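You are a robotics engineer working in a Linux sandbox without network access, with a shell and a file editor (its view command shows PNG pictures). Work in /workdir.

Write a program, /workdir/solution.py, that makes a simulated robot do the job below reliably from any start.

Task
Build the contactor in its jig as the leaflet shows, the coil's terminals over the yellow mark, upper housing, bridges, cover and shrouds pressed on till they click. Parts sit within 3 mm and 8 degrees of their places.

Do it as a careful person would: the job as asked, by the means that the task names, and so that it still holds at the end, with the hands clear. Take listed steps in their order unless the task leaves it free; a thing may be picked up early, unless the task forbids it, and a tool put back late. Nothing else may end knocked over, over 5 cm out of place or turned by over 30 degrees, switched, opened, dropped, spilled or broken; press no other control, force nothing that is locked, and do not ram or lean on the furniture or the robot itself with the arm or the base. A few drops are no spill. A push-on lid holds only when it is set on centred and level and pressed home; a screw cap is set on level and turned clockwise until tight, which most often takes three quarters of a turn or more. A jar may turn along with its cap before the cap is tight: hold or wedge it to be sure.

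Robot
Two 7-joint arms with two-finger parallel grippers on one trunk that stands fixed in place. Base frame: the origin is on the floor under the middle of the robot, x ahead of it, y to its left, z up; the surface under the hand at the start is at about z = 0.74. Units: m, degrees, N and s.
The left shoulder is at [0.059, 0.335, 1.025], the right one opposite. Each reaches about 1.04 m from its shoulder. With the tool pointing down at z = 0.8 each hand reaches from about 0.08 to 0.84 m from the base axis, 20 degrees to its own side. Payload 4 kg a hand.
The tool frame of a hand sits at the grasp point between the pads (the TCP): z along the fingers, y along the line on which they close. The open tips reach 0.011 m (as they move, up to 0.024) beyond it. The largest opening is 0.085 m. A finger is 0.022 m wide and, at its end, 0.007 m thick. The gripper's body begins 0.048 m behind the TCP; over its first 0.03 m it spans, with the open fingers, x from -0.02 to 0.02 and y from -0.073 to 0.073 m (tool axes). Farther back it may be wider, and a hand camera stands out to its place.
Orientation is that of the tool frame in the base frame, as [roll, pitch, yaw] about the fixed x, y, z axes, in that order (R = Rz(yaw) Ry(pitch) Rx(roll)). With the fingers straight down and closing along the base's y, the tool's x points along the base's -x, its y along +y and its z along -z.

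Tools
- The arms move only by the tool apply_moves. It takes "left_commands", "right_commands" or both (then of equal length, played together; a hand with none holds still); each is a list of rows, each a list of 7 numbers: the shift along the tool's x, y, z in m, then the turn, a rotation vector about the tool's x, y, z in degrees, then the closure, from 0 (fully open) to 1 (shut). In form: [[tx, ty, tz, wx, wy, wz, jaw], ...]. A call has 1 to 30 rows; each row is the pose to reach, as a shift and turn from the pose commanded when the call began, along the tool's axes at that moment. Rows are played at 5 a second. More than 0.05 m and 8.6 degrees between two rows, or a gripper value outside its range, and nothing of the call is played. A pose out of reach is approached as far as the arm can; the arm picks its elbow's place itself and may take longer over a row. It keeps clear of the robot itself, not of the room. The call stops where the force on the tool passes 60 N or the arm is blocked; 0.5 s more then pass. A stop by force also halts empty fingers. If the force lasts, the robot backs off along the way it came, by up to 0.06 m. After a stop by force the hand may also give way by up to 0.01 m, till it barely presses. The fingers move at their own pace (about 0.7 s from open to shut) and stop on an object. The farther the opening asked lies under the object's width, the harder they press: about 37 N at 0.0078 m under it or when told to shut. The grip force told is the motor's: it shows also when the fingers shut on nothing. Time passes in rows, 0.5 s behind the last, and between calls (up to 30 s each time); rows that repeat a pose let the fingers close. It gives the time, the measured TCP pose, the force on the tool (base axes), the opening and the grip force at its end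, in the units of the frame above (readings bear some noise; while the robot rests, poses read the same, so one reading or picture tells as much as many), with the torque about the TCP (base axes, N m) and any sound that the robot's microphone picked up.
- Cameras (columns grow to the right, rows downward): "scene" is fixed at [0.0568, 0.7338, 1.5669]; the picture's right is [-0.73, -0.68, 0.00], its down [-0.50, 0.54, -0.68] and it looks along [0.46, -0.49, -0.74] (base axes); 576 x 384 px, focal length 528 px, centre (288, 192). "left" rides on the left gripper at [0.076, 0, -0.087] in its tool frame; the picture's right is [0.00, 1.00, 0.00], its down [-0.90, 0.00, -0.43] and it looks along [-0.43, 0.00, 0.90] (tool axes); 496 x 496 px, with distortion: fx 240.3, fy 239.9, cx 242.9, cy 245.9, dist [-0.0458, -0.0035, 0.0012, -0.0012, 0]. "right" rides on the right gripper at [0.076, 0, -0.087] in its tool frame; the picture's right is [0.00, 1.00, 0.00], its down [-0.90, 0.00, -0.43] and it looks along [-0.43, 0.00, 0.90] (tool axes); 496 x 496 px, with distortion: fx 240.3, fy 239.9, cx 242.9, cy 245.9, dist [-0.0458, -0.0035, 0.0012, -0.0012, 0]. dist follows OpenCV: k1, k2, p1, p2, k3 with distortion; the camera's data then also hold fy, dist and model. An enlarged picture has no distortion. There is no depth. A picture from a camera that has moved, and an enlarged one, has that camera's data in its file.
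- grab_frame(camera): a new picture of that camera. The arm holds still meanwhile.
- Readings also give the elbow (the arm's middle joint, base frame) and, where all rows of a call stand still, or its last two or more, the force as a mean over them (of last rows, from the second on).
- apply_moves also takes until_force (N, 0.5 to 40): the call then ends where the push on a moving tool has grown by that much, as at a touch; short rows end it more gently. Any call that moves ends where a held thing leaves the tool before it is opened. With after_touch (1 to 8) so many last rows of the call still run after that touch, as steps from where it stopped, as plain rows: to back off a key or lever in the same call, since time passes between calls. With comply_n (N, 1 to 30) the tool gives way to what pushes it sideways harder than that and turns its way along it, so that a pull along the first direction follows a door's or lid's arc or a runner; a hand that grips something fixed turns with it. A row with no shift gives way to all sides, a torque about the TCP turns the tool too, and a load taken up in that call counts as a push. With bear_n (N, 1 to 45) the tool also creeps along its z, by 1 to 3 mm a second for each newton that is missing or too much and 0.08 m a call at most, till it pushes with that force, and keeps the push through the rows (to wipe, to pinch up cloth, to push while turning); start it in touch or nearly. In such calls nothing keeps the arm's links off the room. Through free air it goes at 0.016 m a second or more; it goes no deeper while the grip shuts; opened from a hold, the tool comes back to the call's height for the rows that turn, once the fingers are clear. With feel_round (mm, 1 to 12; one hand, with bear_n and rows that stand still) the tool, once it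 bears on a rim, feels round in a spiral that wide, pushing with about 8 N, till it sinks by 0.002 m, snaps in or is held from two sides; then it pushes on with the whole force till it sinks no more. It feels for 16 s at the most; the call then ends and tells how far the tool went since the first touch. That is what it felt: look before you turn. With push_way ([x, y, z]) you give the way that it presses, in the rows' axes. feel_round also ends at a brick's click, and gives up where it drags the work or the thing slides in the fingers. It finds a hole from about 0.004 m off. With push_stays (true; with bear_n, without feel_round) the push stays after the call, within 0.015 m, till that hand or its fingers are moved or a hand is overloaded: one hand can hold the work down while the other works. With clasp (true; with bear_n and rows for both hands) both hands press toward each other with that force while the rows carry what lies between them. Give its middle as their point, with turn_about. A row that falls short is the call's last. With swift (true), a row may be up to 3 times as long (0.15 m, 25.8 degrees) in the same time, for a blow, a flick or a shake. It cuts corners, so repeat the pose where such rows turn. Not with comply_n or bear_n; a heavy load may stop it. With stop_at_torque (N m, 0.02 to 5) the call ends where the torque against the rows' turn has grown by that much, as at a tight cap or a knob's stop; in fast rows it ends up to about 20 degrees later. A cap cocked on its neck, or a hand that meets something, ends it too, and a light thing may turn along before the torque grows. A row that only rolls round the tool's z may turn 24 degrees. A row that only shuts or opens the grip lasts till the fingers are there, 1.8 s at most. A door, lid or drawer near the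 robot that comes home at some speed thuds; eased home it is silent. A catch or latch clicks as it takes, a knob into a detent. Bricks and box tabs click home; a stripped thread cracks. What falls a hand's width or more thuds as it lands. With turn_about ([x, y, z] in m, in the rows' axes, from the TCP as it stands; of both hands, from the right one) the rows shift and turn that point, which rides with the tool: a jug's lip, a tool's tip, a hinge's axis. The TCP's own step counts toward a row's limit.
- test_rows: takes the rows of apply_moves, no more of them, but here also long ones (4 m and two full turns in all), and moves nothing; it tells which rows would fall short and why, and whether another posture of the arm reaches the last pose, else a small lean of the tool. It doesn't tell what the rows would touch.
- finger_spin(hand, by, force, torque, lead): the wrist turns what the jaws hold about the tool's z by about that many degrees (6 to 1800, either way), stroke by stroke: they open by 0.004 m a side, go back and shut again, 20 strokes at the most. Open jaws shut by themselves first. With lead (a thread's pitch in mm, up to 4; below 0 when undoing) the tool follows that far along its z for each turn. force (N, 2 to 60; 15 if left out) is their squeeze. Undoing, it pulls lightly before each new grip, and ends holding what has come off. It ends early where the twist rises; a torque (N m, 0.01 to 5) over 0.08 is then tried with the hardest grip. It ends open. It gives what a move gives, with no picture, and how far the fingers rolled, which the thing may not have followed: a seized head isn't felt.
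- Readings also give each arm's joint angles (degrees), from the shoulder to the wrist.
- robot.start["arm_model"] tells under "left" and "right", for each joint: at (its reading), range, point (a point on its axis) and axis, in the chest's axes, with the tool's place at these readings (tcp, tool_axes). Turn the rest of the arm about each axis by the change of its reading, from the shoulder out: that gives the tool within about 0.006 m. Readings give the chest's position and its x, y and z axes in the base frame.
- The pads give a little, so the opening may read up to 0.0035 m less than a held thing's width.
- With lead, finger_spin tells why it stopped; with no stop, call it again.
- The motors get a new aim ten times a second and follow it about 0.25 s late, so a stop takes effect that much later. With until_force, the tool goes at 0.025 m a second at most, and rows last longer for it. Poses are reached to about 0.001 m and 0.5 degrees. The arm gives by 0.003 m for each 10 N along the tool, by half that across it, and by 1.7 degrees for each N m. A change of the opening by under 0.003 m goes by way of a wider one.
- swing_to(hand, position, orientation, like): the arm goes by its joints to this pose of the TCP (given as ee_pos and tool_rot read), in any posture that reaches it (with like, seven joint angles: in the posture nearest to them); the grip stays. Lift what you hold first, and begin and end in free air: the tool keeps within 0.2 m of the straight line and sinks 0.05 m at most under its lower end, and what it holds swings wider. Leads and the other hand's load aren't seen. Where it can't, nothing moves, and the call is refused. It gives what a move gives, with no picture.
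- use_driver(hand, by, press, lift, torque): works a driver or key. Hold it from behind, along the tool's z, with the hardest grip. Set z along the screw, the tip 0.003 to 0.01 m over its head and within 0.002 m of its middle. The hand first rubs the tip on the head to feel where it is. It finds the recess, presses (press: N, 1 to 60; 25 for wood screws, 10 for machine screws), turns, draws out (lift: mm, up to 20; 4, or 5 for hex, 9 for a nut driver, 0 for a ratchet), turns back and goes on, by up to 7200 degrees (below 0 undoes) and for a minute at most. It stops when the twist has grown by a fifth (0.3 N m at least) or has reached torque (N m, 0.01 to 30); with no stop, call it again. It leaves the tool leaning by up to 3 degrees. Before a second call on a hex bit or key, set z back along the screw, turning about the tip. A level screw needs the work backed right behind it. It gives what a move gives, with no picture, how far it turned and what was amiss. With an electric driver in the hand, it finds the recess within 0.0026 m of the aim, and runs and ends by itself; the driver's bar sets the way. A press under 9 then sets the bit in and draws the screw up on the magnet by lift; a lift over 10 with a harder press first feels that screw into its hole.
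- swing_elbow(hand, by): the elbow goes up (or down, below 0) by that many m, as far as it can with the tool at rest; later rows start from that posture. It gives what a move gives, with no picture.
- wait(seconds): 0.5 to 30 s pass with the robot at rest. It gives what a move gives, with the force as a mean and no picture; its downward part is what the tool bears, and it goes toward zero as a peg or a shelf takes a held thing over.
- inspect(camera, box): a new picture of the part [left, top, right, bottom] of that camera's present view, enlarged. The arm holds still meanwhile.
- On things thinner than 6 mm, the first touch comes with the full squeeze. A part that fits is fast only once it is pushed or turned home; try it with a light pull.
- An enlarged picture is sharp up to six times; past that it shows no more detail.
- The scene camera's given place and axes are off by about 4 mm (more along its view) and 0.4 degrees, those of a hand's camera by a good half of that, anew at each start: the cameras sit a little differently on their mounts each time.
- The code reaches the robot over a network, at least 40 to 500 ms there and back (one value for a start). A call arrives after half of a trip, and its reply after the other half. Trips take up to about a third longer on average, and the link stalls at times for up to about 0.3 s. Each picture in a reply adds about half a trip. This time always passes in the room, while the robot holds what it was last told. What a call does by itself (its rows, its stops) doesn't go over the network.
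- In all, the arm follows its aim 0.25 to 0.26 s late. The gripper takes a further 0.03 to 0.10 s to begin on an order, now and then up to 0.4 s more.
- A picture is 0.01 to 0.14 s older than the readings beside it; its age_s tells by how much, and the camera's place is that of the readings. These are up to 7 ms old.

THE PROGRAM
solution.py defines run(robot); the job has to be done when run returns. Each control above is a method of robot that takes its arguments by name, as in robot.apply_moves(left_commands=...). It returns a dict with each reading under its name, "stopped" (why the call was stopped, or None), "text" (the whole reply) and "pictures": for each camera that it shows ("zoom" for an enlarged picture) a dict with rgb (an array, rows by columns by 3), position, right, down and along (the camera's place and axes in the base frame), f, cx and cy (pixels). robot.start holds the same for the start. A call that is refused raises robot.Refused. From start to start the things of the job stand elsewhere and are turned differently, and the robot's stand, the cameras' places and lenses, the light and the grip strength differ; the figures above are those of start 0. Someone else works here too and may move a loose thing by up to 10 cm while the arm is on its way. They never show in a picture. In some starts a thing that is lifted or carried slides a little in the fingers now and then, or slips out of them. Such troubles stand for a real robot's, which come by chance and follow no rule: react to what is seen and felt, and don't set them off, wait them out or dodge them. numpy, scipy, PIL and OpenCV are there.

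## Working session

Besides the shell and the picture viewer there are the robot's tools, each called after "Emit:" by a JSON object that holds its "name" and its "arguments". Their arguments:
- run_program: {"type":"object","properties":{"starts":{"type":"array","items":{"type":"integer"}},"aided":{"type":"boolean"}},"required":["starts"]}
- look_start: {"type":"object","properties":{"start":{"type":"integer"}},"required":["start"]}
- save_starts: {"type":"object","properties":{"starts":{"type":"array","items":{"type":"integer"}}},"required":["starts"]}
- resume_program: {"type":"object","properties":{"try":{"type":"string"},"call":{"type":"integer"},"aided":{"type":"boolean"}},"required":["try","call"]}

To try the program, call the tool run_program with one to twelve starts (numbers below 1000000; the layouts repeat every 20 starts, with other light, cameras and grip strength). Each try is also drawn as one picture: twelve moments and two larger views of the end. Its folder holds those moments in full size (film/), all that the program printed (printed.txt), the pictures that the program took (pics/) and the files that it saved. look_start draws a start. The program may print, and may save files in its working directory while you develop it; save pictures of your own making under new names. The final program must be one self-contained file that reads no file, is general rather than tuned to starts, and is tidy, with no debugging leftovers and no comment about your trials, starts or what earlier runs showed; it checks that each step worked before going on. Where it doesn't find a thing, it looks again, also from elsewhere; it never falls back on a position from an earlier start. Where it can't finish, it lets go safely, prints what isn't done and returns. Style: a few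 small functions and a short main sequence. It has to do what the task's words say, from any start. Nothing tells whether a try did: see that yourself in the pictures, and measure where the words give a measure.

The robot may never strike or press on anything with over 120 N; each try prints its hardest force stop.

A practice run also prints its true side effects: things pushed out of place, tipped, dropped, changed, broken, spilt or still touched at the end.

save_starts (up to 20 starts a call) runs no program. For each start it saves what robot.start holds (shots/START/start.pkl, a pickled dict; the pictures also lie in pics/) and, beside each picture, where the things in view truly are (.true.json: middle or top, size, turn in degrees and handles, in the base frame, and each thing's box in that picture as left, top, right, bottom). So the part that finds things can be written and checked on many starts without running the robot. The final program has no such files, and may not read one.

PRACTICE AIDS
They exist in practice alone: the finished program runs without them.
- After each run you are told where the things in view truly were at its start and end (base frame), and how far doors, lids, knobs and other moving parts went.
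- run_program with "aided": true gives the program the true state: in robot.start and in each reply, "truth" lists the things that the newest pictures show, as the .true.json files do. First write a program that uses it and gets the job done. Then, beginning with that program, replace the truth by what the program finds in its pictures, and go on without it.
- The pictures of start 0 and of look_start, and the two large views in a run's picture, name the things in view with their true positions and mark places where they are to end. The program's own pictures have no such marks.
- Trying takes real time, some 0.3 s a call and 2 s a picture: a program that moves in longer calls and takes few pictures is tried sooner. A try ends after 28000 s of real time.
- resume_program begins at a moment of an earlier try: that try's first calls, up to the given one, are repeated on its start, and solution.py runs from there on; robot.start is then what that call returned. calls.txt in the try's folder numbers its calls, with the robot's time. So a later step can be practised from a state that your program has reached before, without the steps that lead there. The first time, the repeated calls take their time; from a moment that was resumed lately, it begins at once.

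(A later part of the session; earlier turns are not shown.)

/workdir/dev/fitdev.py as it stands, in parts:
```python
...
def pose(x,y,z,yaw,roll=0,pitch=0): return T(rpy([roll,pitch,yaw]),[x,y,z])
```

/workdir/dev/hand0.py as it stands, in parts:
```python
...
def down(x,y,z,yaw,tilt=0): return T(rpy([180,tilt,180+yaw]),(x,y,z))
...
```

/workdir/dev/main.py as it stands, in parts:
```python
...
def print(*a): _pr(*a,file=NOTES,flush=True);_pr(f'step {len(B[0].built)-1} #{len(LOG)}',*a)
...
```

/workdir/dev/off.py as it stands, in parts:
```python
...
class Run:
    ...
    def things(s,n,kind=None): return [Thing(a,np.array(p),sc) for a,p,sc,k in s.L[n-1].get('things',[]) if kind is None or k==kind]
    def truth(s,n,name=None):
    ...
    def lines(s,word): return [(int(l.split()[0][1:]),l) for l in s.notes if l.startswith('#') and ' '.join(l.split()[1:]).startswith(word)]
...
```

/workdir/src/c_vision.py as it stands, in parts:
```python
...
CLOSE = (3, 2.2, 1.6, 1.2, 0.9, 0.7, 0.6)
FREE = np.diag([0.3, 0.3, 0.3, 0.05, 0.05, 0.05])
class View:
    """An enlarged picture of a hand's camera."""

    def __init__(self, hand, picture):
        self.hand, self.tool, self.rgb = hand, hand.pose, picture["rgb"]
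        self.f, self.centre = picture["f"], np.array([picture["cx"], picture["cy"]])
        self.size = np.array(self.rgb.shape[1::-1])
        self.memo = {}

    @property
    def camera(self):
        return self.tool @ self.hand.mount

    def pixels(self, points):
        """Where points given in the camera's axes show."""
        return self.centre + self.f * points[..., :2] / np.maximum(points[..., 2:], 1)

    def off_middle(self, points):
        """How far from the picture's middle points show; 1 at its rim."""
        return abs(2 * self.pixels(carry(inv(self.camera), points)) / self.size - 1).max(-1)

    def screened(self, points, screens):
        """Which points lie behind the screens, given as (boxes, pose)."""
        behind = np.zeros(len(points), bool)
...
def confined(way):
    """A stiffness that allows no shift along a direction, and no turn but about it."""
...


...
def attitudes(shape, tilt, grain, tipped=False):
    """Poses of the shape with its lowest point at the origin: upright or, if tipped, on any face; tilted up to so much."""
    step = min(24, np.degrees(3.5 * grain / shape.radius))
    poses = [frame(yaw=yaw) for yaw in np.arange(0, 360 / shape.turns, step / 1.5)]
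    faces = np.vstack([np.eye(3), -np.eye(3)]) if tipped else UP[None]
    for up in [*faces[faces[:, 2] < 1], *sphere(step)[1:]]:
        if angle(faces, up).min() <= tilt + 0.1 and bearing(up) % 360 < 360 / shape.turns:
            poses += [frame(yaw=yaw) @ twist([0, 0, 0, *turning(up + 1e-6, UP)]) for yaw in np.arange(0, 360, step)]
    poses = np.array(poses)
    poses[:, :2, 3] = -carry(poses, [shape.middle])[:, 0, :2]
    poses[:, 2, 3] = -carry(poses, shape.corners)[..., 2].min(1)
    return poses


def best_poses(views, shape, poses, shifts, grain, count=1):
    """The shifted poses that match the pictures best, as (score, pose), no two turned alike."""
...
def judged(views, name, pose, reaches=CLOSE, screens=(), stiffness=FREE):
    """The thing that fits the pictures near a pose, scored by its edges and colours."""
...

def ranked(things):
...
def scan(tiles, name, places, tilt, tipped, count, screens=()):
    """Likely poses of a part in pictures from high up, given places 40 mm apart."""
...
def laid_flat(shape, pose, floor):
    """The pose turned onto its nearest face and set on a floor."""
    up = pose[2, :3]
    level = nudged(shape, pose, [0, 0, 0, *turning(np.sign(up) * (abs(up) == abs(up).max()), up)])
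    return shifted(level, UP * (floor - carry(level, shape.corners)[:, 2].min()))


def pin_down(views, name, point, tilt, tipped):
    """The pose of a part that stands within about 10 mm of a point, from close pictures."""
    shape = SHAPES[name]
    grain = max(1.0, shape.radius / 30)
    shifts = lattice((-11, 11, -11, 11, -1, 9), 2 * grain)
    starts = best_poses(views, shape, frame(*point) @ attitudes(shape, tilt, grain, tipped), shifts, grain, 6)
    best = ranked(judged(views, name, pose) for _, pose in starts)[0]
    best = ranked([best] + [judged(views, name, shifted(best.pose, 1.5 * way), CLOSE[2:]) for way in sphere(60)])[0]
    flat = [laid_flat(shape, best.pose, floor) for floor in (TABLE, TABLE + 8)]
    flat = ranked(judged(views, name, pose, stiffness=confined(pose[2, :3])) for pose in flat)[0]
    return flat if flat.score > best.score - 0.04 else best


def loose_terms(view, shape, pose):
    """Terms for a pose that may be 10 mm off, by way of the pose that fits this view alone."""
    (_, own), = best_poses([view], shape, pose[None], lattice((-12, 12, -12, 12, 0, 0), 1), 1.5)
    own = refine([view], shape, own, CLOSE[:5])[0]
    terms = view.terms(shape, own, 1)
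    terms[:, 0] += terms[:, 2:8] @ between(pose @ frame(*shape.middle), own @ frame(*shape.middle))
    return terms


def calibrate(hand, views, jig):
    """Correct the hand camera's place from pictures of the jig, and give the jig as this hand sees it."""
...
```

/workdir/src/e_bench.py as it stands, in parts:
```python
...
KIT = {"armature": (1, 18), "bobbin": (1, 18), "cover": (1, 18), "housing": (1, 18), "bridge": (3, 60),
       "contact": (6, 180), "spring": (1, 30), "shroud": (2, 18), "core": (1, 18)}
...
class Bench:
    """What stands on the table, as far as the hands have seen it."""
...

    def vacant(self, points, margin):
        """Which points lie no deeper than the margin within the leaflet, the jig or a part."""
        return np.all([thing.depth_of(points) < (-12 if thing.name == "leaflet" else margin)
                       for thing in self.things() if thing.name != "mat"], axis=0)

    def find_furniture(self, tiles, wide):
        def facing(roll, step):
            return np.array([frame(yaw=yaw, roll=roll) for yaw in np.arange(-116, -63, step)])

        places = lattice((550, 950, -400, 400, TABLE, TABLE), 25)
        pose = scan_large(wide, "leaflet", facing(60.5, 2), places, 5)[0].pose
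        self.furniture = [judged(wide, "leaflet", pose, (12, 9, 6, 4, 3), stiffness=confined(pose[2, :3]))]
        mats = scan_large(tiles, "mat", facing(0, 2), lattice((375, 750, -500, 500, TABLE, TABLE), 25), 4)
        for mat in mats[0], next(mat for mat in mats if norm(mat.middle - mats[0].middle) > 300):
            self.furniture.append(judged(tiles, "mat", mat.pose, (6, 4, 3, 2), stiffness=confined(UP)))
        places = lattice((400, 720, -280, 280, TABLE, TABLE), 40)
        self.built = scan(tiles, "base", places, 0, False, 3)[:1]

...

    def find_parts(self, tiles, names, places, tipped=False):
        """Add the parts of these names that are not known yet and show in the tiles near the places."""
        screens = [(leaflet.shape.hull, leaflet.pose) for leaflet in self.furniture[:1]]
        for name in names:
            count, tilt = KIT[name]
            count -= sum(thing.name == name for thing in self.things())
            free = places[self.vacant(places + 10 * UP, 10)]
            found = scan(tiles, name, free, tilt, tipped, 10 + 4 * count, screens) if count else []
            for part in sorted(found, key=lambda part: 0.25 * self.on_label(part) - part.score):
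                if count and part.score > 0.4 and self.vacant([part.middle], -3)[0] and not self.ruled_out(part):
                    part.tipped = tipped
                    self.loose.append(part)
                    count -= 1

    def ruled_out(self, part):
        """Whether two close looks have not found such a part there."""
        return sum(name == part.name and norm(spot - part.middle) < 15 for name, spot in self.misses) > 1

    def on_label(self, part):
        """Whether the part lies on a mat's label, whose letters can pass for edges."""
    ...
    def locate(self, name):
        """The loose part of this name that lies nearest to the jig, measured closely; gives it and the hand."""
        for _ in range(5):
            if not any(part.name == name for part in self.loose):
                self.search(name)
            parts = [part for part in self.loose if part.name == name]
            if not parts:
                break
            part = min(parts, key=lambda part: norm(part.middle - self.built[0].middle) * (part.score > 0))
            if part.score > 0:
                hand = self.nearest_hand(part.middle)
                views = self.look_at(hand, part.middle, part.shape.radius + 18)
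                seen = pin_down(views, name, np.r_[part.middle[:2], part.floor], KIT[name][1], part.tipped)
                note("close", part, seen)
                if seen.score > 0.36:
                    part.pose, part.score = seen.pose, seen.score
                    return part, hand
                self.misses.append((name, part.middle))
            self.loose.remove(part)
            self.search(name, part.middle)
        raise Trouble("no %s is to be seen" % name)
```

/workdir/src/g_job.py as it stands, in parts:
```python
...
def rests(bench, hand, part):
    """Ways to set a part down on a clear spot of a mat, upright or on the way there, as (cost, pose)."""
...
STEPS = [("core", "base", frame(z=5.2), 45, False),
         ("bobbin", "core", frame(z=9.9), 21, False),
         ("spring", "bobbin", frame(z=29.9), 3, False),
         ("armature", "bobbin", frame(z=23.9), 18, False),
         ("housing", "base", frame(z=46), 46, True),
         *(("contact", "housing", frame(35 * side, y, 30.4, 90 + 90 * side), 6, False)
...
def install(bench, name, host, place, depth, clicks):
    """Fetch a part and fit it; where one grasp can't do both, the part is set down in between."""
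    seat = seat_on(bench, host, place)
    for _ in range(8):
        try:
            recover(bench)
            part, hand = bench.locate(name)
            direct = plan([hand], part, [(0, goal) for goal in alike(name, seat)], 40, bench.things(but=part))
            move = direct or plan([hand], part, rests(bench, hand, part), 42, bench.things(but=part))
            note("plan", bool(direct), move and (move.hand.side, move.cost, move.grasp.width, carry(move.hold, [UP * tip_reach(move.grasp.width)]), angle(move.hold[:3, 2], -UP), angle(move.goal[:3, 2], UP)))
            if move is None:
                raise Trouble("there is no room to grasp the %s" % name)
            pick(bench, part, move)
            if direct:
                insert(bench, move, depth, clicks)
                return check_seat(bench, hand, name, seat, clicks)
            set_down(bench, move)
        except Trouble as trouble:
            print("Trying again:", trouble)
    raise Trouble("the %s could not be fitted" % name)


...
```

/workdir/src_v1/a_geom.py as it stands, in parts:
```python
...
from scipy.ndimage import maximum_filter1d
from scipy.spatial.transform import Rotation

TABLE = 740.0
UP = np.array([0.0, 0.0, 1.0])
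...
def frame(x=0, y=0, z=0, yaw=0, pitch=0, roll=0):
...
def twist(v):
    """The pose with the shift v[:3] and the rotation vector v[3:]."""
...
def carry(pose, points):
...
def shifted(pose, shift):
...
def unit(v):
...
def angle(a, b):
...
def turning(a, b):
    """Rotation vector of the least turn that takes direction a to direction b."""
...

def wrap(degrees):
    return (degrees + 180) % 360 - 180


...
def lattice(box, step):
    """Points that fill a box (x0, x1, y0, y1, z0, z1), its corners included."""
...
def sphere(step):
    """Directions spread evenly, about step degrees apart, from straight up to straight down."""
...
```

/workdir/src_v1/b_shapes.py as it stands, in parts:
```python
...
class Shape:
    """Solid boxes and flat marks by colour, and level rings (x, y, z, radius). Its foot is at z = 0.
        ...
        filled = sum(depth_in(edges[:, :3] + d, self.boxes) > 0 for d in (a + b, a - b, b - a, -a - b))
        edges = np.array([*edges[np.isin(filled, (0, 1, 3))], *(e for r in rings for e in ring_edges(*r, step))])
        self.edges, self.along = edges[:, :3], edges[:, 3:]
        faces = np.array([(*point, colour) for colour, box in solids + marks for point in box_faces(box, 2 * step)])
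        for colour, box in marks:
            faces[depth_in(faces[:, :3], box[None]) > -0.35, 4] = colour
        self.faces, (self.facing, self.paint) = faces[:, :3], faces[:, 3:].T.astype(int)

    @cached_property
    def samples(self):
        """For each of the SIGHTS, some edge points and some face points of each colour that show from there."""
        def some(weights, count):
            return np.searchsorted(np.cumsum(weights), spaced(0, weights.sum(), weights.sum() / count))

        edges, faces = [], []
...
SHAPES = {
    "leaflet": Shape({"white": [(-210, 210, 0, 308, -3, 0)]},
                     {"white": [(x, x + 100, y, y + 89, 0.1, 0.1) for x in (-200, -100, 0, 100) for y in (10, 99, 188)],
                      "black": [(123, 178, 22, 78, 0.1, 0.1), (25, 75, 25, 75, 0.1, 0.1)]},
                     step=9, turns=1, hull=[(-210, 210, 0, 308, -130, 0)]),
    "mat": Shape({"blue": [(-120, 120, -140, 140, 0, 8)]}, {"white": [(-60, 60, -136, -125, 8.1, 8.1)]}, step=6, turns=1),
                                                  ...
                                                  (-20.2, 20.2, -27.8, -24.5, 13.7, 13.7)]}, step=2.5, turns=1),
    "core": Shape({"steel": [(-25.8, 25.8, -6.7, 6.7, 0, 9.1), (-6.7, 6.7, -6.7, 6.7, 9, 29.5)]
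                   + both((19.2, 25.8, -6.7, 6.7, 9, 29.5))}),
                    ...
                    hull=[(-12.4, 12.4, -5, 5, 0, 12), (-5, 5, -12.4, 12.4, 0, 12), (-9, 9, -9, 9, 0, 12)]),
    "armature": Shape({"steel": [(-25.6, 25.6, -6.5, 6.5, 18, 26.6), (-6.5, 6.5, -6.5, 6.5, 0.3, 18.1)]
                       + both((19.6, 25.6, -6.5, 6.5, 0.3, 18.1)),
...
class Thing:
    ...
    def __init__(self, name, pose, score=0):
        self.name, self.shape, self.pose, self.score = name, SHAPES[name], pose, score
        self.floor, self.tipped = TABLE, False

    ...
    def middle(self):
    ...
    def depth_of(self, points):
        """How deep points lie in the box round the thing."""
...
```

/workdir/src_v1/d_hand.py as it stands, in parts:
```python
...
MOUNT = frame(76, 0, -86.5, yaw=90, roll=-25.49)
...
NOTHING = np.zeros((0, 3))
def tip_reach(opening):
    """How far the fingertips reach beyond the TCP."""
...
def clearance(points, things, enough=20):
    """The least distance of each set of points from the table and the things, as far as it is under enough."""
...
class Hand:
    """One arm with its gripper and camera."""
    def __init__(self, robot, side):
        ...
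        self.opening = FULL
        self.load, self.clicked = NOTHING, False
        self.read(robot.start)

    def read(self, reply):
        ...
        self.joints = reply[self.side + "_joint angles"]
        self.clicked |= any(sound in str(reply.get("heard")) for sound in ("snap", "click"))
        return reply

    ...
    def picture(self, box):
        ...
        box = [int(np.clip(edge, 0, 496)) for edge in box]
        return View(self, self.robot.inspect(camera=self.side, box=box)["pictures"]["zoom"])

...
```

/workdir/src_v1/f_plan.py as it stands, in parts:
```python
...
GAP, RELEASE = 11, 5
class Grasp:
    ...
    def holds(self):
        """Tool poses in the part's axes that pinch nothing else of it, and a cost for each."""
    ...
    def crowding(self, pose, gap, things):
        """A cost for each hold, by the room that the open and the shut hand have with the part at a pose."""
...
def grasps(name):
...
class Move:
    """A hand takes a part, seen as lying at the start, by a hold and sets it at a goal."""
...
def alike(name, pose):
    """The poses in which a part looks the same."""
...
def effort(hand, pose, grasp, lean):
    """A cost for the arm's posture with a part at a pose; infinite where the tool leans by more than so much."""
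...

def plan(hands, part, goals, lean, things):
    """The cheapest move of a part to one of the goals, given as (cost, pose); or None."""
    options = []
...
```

```bash
cd /workdir; python - <<'E'
p='src/b_shapes.py';s=open(p).read()
s=s.replace('"core": Shape({"steel":','"core": Shape({"grey":').replace('"armature": Shape({"steel":','"armature": Shape({"grey":')
open(p,'w').write(s)
p='src/f_plan.py';s=open(p).read()
a=s.index('def plan(')
s=s[:a]+'''def plan(hand, part, goals, lean, things):
    """The cheapest move of a part to one of the goals, given as (cost, pose); or None."""
    best = Move(hand, None, None, None, None, np.inf)
    options = [(effort(hand, start, grasp, 56), start, grasp)
               for start, grasp in product(alike(part.name, part.pose)[:6], grasps(part.name))]
    for first, start, grasp in sorted(options, key=lambda option: option[0]):
        if first >= best.cost or not len(grasp.holds[0]):
            continue
        ends = sorted(((extra + effort(hand, goal, grasp, lean), goal) for extra, goal in goals), key=lambda end: end[0])
        if first + ends[0][0] + grasp.holds[1].min() < best.cost:
            taking = first + grasp.holds[1] + grasp.crowding(start, GAP, things)
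            for last, goal in ends[:8]:
                if last + taking.min() < best.cost:
                    costs = last + taking + grasp.crowding(goal, RELEASE, things)
                    if costs.min() < best.cost:
                        best = Move(hand, grasp, grasp.holds[0][costs.argmin()], start, goal, costs.min())
    return best if best.grasp else None


'''
open(p,'w').write(s)
p='src/g_job.py';s=open(p).read()
s=s.replace('plan([hand], part','plan(hand, part')
open(p,'w').write(s)
E
cat >> dev/off.py <<'E'
def fake_hand(side):
    h=Hand.__new__(Hand);h.side=side;h.sign=1 if side=='left' else -1;h.shoulder=np.array([60,335*h.sign,1025]);return h
def fake_bench(R,n):
    B=Bench.__new__(Bench);B.hands=[fake_hand('left'),fake_hand('right')];B.furniture,B.built,B.loose=(R.things(n,k) for k in range(3));B.misses=[];return B
def showm(m): return m and f"{m.hand.side} cost {m.cost:.1f} w {m.grasp.width:.1f} tip {carry(m.hold,[UP*tip_reach(m.grasp.width)])[0]} pitch {angle(m.hold[:3,2],-UP):.0f} lean {angle((m.start@m.hold)[:3,2],-UP):.0f}->{angle((m.goal@m.hold)[:3,2],-UP):.0f} goal tilt {angle(m.goal[:3,2],UP):.0f}"
E
cat > /tmp/t.py <<'E'
exec(open('/workdir/dev/off.py').read())
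R=Run('014_start0');B=fake_bench(R,105)
for t in B.things(): print(t)
part=min(B.loose,key=lambda t:norm(t.middle-[516,-324,747]));seat=B.built[5].pose@STEPS[9][2]
for h in B.hands:
    t=time.time();print(showm(plan(h,part,[(0,seat)],40,B.things(but=part))),time.time()-t)
    t=time.time();print(showm(plan(h,part,rests(B,h,part),42,B.things(but=part))),time.time()-t)
for g in grasps('contact'):
    if effort(h,part.pose,g,56)<99 and len(g.holds[0]):
        print(g.width,round(angle(g.centre[:3,2],-UP)),len(g.holds[0]),np.isfinite(g.crowding(part.pose,GAP,B.things(but=part))).sum(),np.isfinite(g.crowding(seat,RELEASE,B.things(but=part))).sum(),round(min(999,(g.holds[1]+g.crowding(seat,RELEASE,B.things(but=part))).min())),round(min(999,effort(h,seat,g,56))))
E
python /tmp/t.py
```

```text
<leaflet 0.42 (911.5 218.9 842.0) yaw -98.9 tilt 60.5>
<mat 0.44 (562.3 -135.5 744.0) yaw -90.0 tilt 0.0>
<mat 0.39 (561.7 383.2 744.0) yaw -89.9 tilt 0.0>
<base 0.62 (589.9 124.9 769.6) yaw -89.9 tilt 0.0>
<core 0.00 (590.2 124.9 769.9) yaw -90.2 tilt 0.0>
<bobbin 0.00 (588.3 123.6 781.0) yaw -90.3 tilt 0.0>
<spring 0.00 (589.8 124.1 801.0) yaw -90.8 tilt 0.0>
<armature 0.00 (589.3 123.6 815.3) yaw -90.3 tilt 0.0>
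<housing 0.00 (590.2 125.0 816.6) yaw -90.7 tilt 0.0>
<contact 0.00 (572.6 98.2 833.6) yaw 89.5 tilt 0.0>
<contact 0.00 (573.5 151.6 833.6) yaw -90.4 tilt 0.0>
<contact 0.00 (607.2 97.9 833.6) yaw 89.3 tilt 0.0>
<contact 0.00 (607.7 151.6 833.6) yaw -90.9 tilt 0.0>
<cover 0.63 (623.0 517.5 754.2) yaw 9.0 tilt 11.8>
<bridge 0.71 (461.3 107.8 751.0) yaw 11.1 tilt 3.4>
<bridge 0.68 (570.3 -229.0 756.1) yaw -32.1 tilt 19.6>
<bridge 0.65 (536.3 -8.9 757.5) yaw -36.2 tilt 15.4>
<contact 0.68 (515.9 -325.0 749.1) yaw -38.4 tilt 84.4>
<contact 0.49 (516.2 -324.4 747.2) yaw -37.2 tilt 0.0>
<shroud 0.79 (630.0 -155.4 759.8) yaw 103.9 tilt 5.4>
<shroud 0.76 (628.8 -20.4 753.2) yaw 153.7 tilt 9.1>
None 0.9349408149719238
None 0.7544806003570557
None 1.7442858219146729
None 2.5855798721313477
11.8 0 106 0 0 999 8
11.8 8 111 0 0 999 999
11.8 15 112 0 0 999 999
11.8 23 118 0 0 999 999
11.8 30 121 0 0 999 999
11.8 38 119 0 0 999 999
11.8 45 119 0 0 999 999
11.8 53 120 0 0 999 999
11.8 53 120 0 0 999 11
11.8 45 119 0 0 999 9
11.8 38 119 0 0 999 8
11.8 30 121 0 0 999 6
11.8 8 111 0 0 999 7
11.8 0 106 0 0 999 2
11.8 8 111 0 0 999 2
11.8 30 121 0 0 999 6
11.8 53 120 0 0 999 999
11.8 45 119 0 0 999 999
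11.8 38 119 0 0 999 999
11.8 30 121 0 0 999 999
11.8 23 118 0 0 999 999
11.8 15 112 0 0 999 999
11.8 8 111 0 0 999 999
13.6 0 77 0 0 999 12
13.6 8 74 0 0 999 999
13.6 15 62 0 0 999 999
13.6 23 56 0 2 28 999
13.6 30 50 0 7 22 999
13.6 53 34 0 12 17 11
13.6 45 36 0 12 17 9
13.6 38 40 0 10 17 8
13.6 30 50 0 7 22 6
13.6 23 56 0 2 28 8
13.6 15 62 0 0 999 10
13.6 8 74 0 0 999 10
13.6 0 77 0 0 999 2
13.6 8 74 0 0 999 2
13.6 15 62 0 0 999 3
13.6 23 56 0 2 28 5
13.6 30 50 0 7 22 6
13.6 38 40 0 10 17 8
13.6 45 36 0 12 17 11
13.6 53 34 0 12 17 18
13.6 53 34 0 13 17 999
13.6 45 36 0 12 17 999
13.6 38 40 0 10 17 999
13.6 30 50 0 7 22 999
13.6 23 56 0 2 28 999
13.6 15 62 0 0 999 999
13.6 8 74 0 0 999 999
```

```bash
cd /workdir; python - <<'E'
p='src/c_vision.py';s=open(p).read()
a=s.index('def pin_down(');b=s.index('def loose_terms(')
s=s[:a]+'''def polished(views, thing, ways, stiffness=FREE):
    """The best of the fits that begin a step aside, since close edges are easily taken for each other."""
    return ranked([thing] + [judged(views, thing.name, shifted(thing.pose, way), CLOSE[3:], stiffness=stiffness)
                             for way in ways])[0]


def pin_down(views, name, point, tilt, tipped):
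    """The pose of a part that stands within about 10 mm of a point, from close pictures."""
    shape = SHAPES[name]
    grain = max(1.0, shape.radius / 30)
    shifts = lattice((-11, 11, -11, 11, -1, 9), 2 * grain)
    starts = best_poses(views, shape, frame(*point) @ attitudes(shape, tilt, grain, tipped), shifts, grain, 6)
    best = polished(views, ranked(judged(views, name, pose) for _, pose in starts)[0], 1.5 * sphere(60))
    flat = [laid_flat(shape, best.pose, floor) for floor in (TABLE, TABLE + 8)]
    flat = ranked(judged(views, name, pose, stiffness=confined(pose[2, :3])) for pose in flat)[0]
    flat = polished(views, flat, lattice((-1.2, 1.2, -1.2, 1.2, 0, 0), 1.2), confined(flat.pose[2, :3]))
    return flat if flat.score > best.score - 0.04 else best


'''+s[b:]
open(p,'w').write(s)
p='src/e_bench.py';s=open(p).read()
s=s.replace("self.vacant([part.middle], -3)[0]","self.vacant(part.column, -3).all()")
s=s.replace('''                    part.pose, part.score = seen.pose, seen.score
''','''                    part.pose, part.score = seen.pose, seen.score
                    self.loose = [other for other in self.loose if other is part or part.depth_of(other.column).max() < 0]
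''')
open(p,'w').write(s)
p='src/b_shapes.py';s=open(p).read()
s=s.replace('''    @property
    def tilt(self):''','''    @property
    def column(self):
        """Points above and below the middle, whose height is unsure from afar."""
        return self.middle + np.outer([-18, -9, 0, 9, 18], UP)

    @property
    def tilt(self):''')
open(p,'w').write(s)
E
cat >> dev/off.py <<'E'
import re
def recal(R):
    jig0=R.things(21,1)[0];first=R.lines('== 0')[0][0]
    for side in ('right','left'):
        V=[R[n] for n in range(1,first+1) if R.L[n-1]['side']==side];h=V[0].hand
        for v in V: v.hand=h
        h.mount=MOUNT;V=[v for v in V if v.f>250 and v.off_middle([jig0.middle])<.9]
        calibrate(h,V,jig0);R.mount[side]=h.mount
def parse(l): return [(m[0],float(m[1]),np.array(list(map(float,m[2].split()))),float(m[3]),float(m[4])) for m in re.findall(r'<(\w+) (\S+) \(([^)]*)\) yaw (\S+) tilt ([^>]+)>',l)]
E
cat > dev/t_close.py <<'E'
exec(open('/workdir/dev/off.py').read())
for run in sys.argv[1:]:
    R=Run(run);recal(R);E=[]
    for n,l in R.lines('close'):
        p,old=parse(l)[:2];name=p[0];T=[t for t in R.truth(n,name) if norm(t[1]-p[2])<30]
        if p[2][2]>800: continue
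        t0=time.time();s=pin_down([R[n-1],R[n]],name,np.r_[p[2][:2],TABLE],KIT[name][1],bool(T and T[0][3]>40))
        if T:
            t=min(T,key=lambda t:norm(t[1]-s.middle));e=s.middle-t[1];E.append(e)
            if norm(e)>1.3 or abs(s.tilt-t[3])>3 or s.score<.45: print(run,n,s,e,'tilt',t[3],round(time.time()-t0,1))
        else: print(run,n,s,'no truth')
    print(run,len(E),np.mean(E,0),np.std(E,0))
E
(python dev/t_close.py 014_start2 014_start3 > /tmp/a & python dev/t_close.py 014_start4 014_start0 >/tmp/b; wait); cat /tmp/a /tmp/b
```

```text
014_start2 147 <shroud 0.58 (368.5 -165.3 755.7) yaw -14.5 tilt 9.0> no truth
014_start2 158 <shroud 0.67 (533.9 -111.7 760.1) yaw -160.3 tilt 0.1> no truth
014_start2 16 [ 0.12 -0.08  0.14] [0.39 0.36 0.43]
014_start3 32 <core 0.15 (442.5 -121.9 757.9) yaw 31.8 tilt 14.1> no truth
014_start3 35 <core -0.24 (434.9 -114.7 762.7) yaw 79.7 tilt 0.0> no truth
014_start3 38 <core 0.08 (450.9 -32.2 754.7) yaw 2.8 tilt 0.0> no truth
014_start3 41 <core 0.17 (443.5 -33.7 756.4) yaw 3.4 tilt 11.4> no truth
014_start3 44 <core 0.19 (445.3 -34.7 761.1) yaw -179.2 tilt 15.8> no truth
014_start3 47 <core 0.23 (456.9 -34.7 760.9) yaw -175.2 tilt 17.7> no truth
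014_start3 50 <core 0.20 (447.8 -34.5 760.6) yaw 179.6 tilt 23.3> no truth
014_start3 53 <core 0.21 (446.9 -34.5 759.0) yaw 179.6 tilt 23.4> no truth
014_start3 56 <core 0.23 (451.4 -33.6 760.3) yaw 1.9 tilt 11.4> no truth
014_start3 0 nan nan
014_start4 32 <core 0.43 (502.3 341.5 762.7) yaw 179.1 tilt 0.0> [-0.69 -0.48 -0.25] tilt 0 1.2
014_start4 39 <bobbin 0.41 (478.6 293.4 764.0) yaw -119.1 tilt 0.0> [-0.44  0.35 -0.05] tilt 0 4.2
014_start4 182 <shroud 0.62 (420.6 -4.2 751.3) yaw -125.1 tilt 0.0> no truth
014_start4 22 [0.21 0.06 0.04] [0.5  0.37 0.31]
014_start0 32 <core 0.40 (689.1 265.6 762.7) yaw -10.4 tilt 0.0> [ 0.15 -0.45 -0.25] tilt 0 0.9
014_start0 37 <core 0.43 (676.7 237.4 746.3) yaw 163.7 tilt 91.9> [-0.35  0.4  -0.66] tilt 90 2.9
014_start0 41 <core 0.41 (643.4 390.1 762.7) yaw -178.5 tilt 0.0> [ 0.38  0.1  -0.25] tilt 0 1.2
014_start0 62 <armature 0.45 (364.2 345.5 766.0) yaw 39.4 tilt 0.0> [-0.84 -0.48  0.  ] tilt 0 1.7
014_start0 19 [ 0.16 -0.07  0.09] [0.36 0.42 0.26]
numpy/_core/fromnumeric.py:3860: RuntimeWarning: Mean of empty slice.
  return _methods._mean(a, axis=axis, dtype=dtype,
numpy/_core/_methods.py:144: RuntimeWarning: invalid value encountered in scalar divide
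  ret = ret.dtype.type(ret / rcount)
numpy/_core/_methods.py:222: RuntimeWarning: Degrees of freedom <= 0 for slice
  ret = _var(a, axis=axis, dtype=dtype, out=out, ddof=ddof,
numpy/_core/_methods.py:180: RuntimeWarning: invalid value encountered in divide
  arrmean = um.true_divide(arrmean, div, out=arrmean,
numpy/_core/_methods.py:214: RuntimeWarning: invalid value encountered in scalar divide
  ret = ret.dtype.type(ret / rcount)
```

```bash
cd /workdir; cat > /tmp/t.py <<'E'
exec(open('/workdir/dev/off.py').read())
from scipy.spatial import ConvexHull
for name in KIT:
    s=SHAPES[name];v=np.ptp(s.hull,axis=2).prod(1);com=v@s.hull.mean(2)/v.sum();c=s.corners-com
    ups=np.unique(-ConvexHull(c).equations[:,:3].round(3)+0.,axis=0)
    h=lambda u:-(unit(u)@c.T).min(-1)
    print(name,com,len(ups))
    for u in ups:
        if u[0]>=0 and u[1]>=0 or s.turns==1 and name=='contact' and u[1]>=0:
            m=max([0]+[a for a in range(1,45) if (h(u+np.tan(np.radians(np.arange(1,a+1)))[:,None,None]*unit(np.cross(u,sphere(30))))>h(u)).all()])
            print('   ',u,'h %.1f'%h(u),'margin',m)
E
python /tmp/t.py
```

```text
armature [-0.   -0.   22.92] 26
    [ 0.  0. -1.] h 29.4 margin 0
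    [0. 0. 1.] h 22.6 margin 0
    [0.   0.86 0.52] h 17.3 margin 44
    [ 0.    0.91 -0.42] h 29.1 margin 0
    [ 0.    1.   -0.04] h 22.8 margin 0
    [0. 1. 0.] h 22.4 margin 0
    [0.67 0.74 0.  ] h 22.0 margin 28
    [ 0.69  0.7  -0.21] h 22.9 margin 0
    [ 0.73  0.   -0.68] h 21.2 margin 44
    [ 0.75  0.42 -0.51] h 23.9 margin 0
    [1. 0. 0.] h 25.6 margin 17
bobbin [ 0.   -0.77 15.08] 18
    [ 0.  0. -1.] h 16.8 margin 0
    [0. 0. 1.] h 15.1 margin 0
    [ 0.    0.46 -0.89] h 22.3 margin 0
    [ 0.    0.56 -0.83] h 23.5 margin 0
    [0.   0.99 0.11] h 21.7 margin 44
    [0. 1. 0.] h 22.3 margin 0
    [ 0.11  0.11 -0.99] h 18.9 margin 0
    [0.41 0.91 0.  ] h 25.8 margin 0
    [ 0.9   0.   -0.43] h 22.5 margin 0
    [1. 0. 0.] h 17.9 margin 44
cover [ 0.   0.  10.9] 6
    [ 0.  0. -1.] h 10.9 margin 0
    [0. 0. 1.] h 10.9 margin 0
    [0. 1. 0.] h 27.8 margin 42
    [1. 0. 0.] h 26.3 margin 44
housing [ 0.    0.   16.24] 14
    [ 0.  0. -1.] h 25.0 margin 0
    [0. 0. 1.] h 16.2 margin 0
    [ 0.    0.84 -0.55] h 34.9 margin 9
    [0. 1. 0.] h 28.0 margin 44
    [ 0.06  0.79 -0.61] h 36.5 margin 0
    [ 0.24  0.   -0.97] h 29.6 margin 0
    [1. 0. 0.] h 44.0 margin 40
bridge [ 0.   -0.    5.58] 14
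    [ 0.  0. -1.] h 7.6 margin 0
    [0. 0. 1.] h 5.6 margin 0
    [0. 1. 0.] h 6.0 margin 44
    [0.1  0.   0.99] h 6.2 margin 0
    [0.12 0.99 0.  ] h 6.7 margin 0
    [ 0.58  0.   -0.81] h 9.7 margin 0
    [1. 0. 0.] h 19.5 margin 0
contact [1.92 0.   6.43] 9
    [-1.  0.  0.] h 21.3 margin 0
    [-0.59  0.   -0.81] h 9.3 margin 16
    [-0.1   0.99  0.  ] h 6.3 margin 0
    [ 0.  0. -1.] h 8.0 margin 0
    [0. 0. 1.] h 6.4 margin 0
    [0. 1. 0.] h 5.9 margin 44
    [1. 0. 0.] h 8.7 margin 44
spring [0. 0. 6.] 14
    [ 0.  0. -1.] h 6.0 margin 0
    [0. 0. 1.] h 6.0 margin 0
    [0. 1. 0.] h 12.4 margin 44
    [0.65 0.76 0.  ] h 12.7 margin 36
    [0.76 0.65 0.  ] h 12.7 margin 36
    [1. 0. 0.] h 12.4 margin 44
shroud [ 0.  -0.  18.5] 10
    [ 0.  0. -1.] h 4.2 margin 0
    [0. 0. 1.] h 18.5 margin 0
    [0.   1.   0.03] h 27.9 margin 20
    [0. 1. 0.] h 27.9 margin 0
    [0.99 0.   0.16] h 7.9 margin 44
    [1. 0. 0.] h 8.0 margin 1
core [ 0.    0.   12.45] 6
    [ 0.  0. -1.] h 17.1 margin 0
    [0. 0. 1.] h 12.4 margin 0
    [0. 1. 0.] h 6.7 margin 44
    [1. 0. 0.] h 25.8 margin 29
```

```bash
cd /workdir; python - <<'E'
def sub(p,*pairs):
    s=open(p).read()
    for a,b in pairs:
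        assert a in s,(p,a)
        s=s.replace(a,b)
    open(p,'w').write(s)
def cut(p,a,b,new):
    s=open(p).read();i=s.index(a);j=s.index(b,i) if b else len(s)
    open(p,'w').write(s[:i]+new+s[j:])
sub('src/a_geom.py',("from scipy.spatial.transform","from scipy.spatial import ConvexHull\nfrom scipy.spatial.transform"),
('''def wrap(''','''def raised(up):
    """The least turn that makes a direction point up."""
    return twist([0, 0, 0, *turning(up + 1e-6, UP)])


def wrap('''))
sub('src/b_shapes.py',('''    @cached_property
    def samples(self):''','''    def height(self, ups):
        """How high the centre of mass is when the shape stands on a floor with these directions up."""
        volumes = np.ptp(self.hull, axis=2).prod(1)
        return -(unit(ups) @ (self.corners - volumes @ self.hull.mean(2) / volumes.sum()).T).min(-1)

    @cached_property
    def ups(self):
        """The directions that point up when the shape lies at rest; a ring has no upside down."""
        ups = np.unique(0.0 - ConvexHull(self.corners).equations[:, :3].round(4), axis=0)
        steady = self.height(ups[:, None] + 0.05 * sphere(50)).min(1) > self.height(ups) - 0.01
        return ups[steady & ((ups[:, 2] > -1) | (self.turns <= 2))]

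    @cached_property
    def samples(self):'''),
("self.floor, self.tipped = TABLE, False","self.tipped = False"))
sub('src/c_vision.py',("faces = np.vstack([np.eye(3), -np.eye(3)]) if tipped else UP[None]","faces = shape.ups if tipped else UP[None]"),
("twist([0, 0, 0, *turning(up + 1e-6, UP)]) for yaw","raised(up) for yaw"),
("turning(np.sign(up) * (abs(up) == abs(up).max()), up)","turning(shape.ups[(shape.ups @ up).argmax()], up)"),
('''def pin_down(views, name, point, tilt, tipped):
    """The pose of a part that stands within about 10 mm of a point, from close pictures."""
    shape = SHAPES[name]
    grain = max(1.0, shape.radius / 30)
    shifts = lattice((-11, 11, -11, 11, -1, 9), 2 * grain)
    starts = best_poses(views, shape, frame(*point) @ attitudes(shape, tilt, grain, tipped), shifts, grain, 6)
    best = polished(views, ranked(judged(views, name, pose) for _, pose in starts)[0], 1.5 * sphere(60))
''','''def pin_down(views, part, tilt):
    """A part that is known to within about 10 mm, measured from close pictures."""
    name, shape, foot = part.name, part.shape, carry(part.pose, part.shape.corners)[:, 2].min()
    low, high = (foot - 22, foot + 12) if foot > TABLE + 20 else (TABLE - 1, TABLE + 9 + 8 * part.tipped)
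    grain = max(1.0, shape.radius / 30)
    turns = frame(*part.middle[:2], (low + high) / 2) @ attitudes(shape, tilt, grain, part.tipped)
    shifts = lattice((-11, 11, -11, 11, (low - high) / 2, (high - low) / 2), 2 * grain)
    starts = best_poses(views, shape, turns, shifts, grain, 6)
    best = polished(views, ranked(judged(views, name, pose) for _, pose in starts)[0], 1.5 * sphere(60))
'''))
sub('src/d_hand.py',("self.load, self.clicked = NOTHING, False","self.load, self.heard = NOTHING, \"\""),
('''        self.clicked |= any(sound in str(reply.get("heard")) for sound in ("snap", "click"))
''','''        self.heard += reply.get("heard") or ""
'''),
('''        return View(self, self.robot.inspect(camera=self.side, box=box)["pictures"]["zoom"])''',
'''        reply = self.robot.inspect(camera=self.side, box=box)
        self.heard += reply.get("heard") or ""
        return View(self, reply["pictures"]["zoom"])'''))
cut('src/e_bench.py','    def vacant(','    def find_furniture','''    def vacant(self, point):
        """Whether a part's middle can be at a point, clear of the leaflet, the work and the other loose parts."""
        column = point + np.outer([-18, -9, 0, 9, 18], UP)
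        return (all(part.depth_of(column).max() < -3 for part in self.loose)
                and self.furniture[0].depth_of([point]) < -8 and clearance(point[None], self.built) > 0)

    def on_work(self):
        """Places on the jig and on what is built in it."""
        points = carry(self.built[0].pose, lattice((-72, 72, -48, 48, 0, 108), (24, 24, 4)))
        solid = [clearance(point[None], self.built) < 1 for point in points]
        return points[solid & ~np.roll(solid, -1)]

''')
sub('src/b_shapes.py',('''    @property
    def column(self):
        """Points above and below the middle, whose height is unsure from afar."""
        return self.middle + np.outer([-18, -9, 0, 9, 18], UP)

''',''))
cut('src/e_bench.py','    def find_parts(','    def ruled_out','''    def find_parts(self, tiles, names, places, tipped=False):
        """Add the parts of these names that are not known yet and show in the tiles near the places."""
        screens = [(leaflet.shape.hull, leaflet.pose) for leaflet in self.furniture[:1]]
        places = places[self.furniture[0].depth_of(places + 10 * UP) < -12]
        for name in names:
            count, tilt = KIT[name]
            count -= sum(thing.name == name for thing in self.things())
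            free = places[np.all([thing.depth_of(places + 12 * UP) < 10 for thing in self.built + self.loose], axis=0)]
            found = scan(tiles, name, free, tilt, tipped, 10 + 4 * count, screens) if count else []
            for part in sorted(found, key=lambda part: 0.25 * self.on_label(part) - part.score):
                if count and part.score > 0.4 and self.vacant(part.middle) and not self.ruled_out(part):
                    part.tipped = tipped
                    self.loose.append(part)
                    count -= 1

''')
E
grep -n "def search" -A45 src/e_bench.py | head -5
```

```text
122:    def search(self, name, point=None):
123-        """Look for a missing part around a point or, with none, for all loose parts on the whole table."""
124-        if point is None:
125-            tiles = self.survey()[0]
126-            self.loose = []
```

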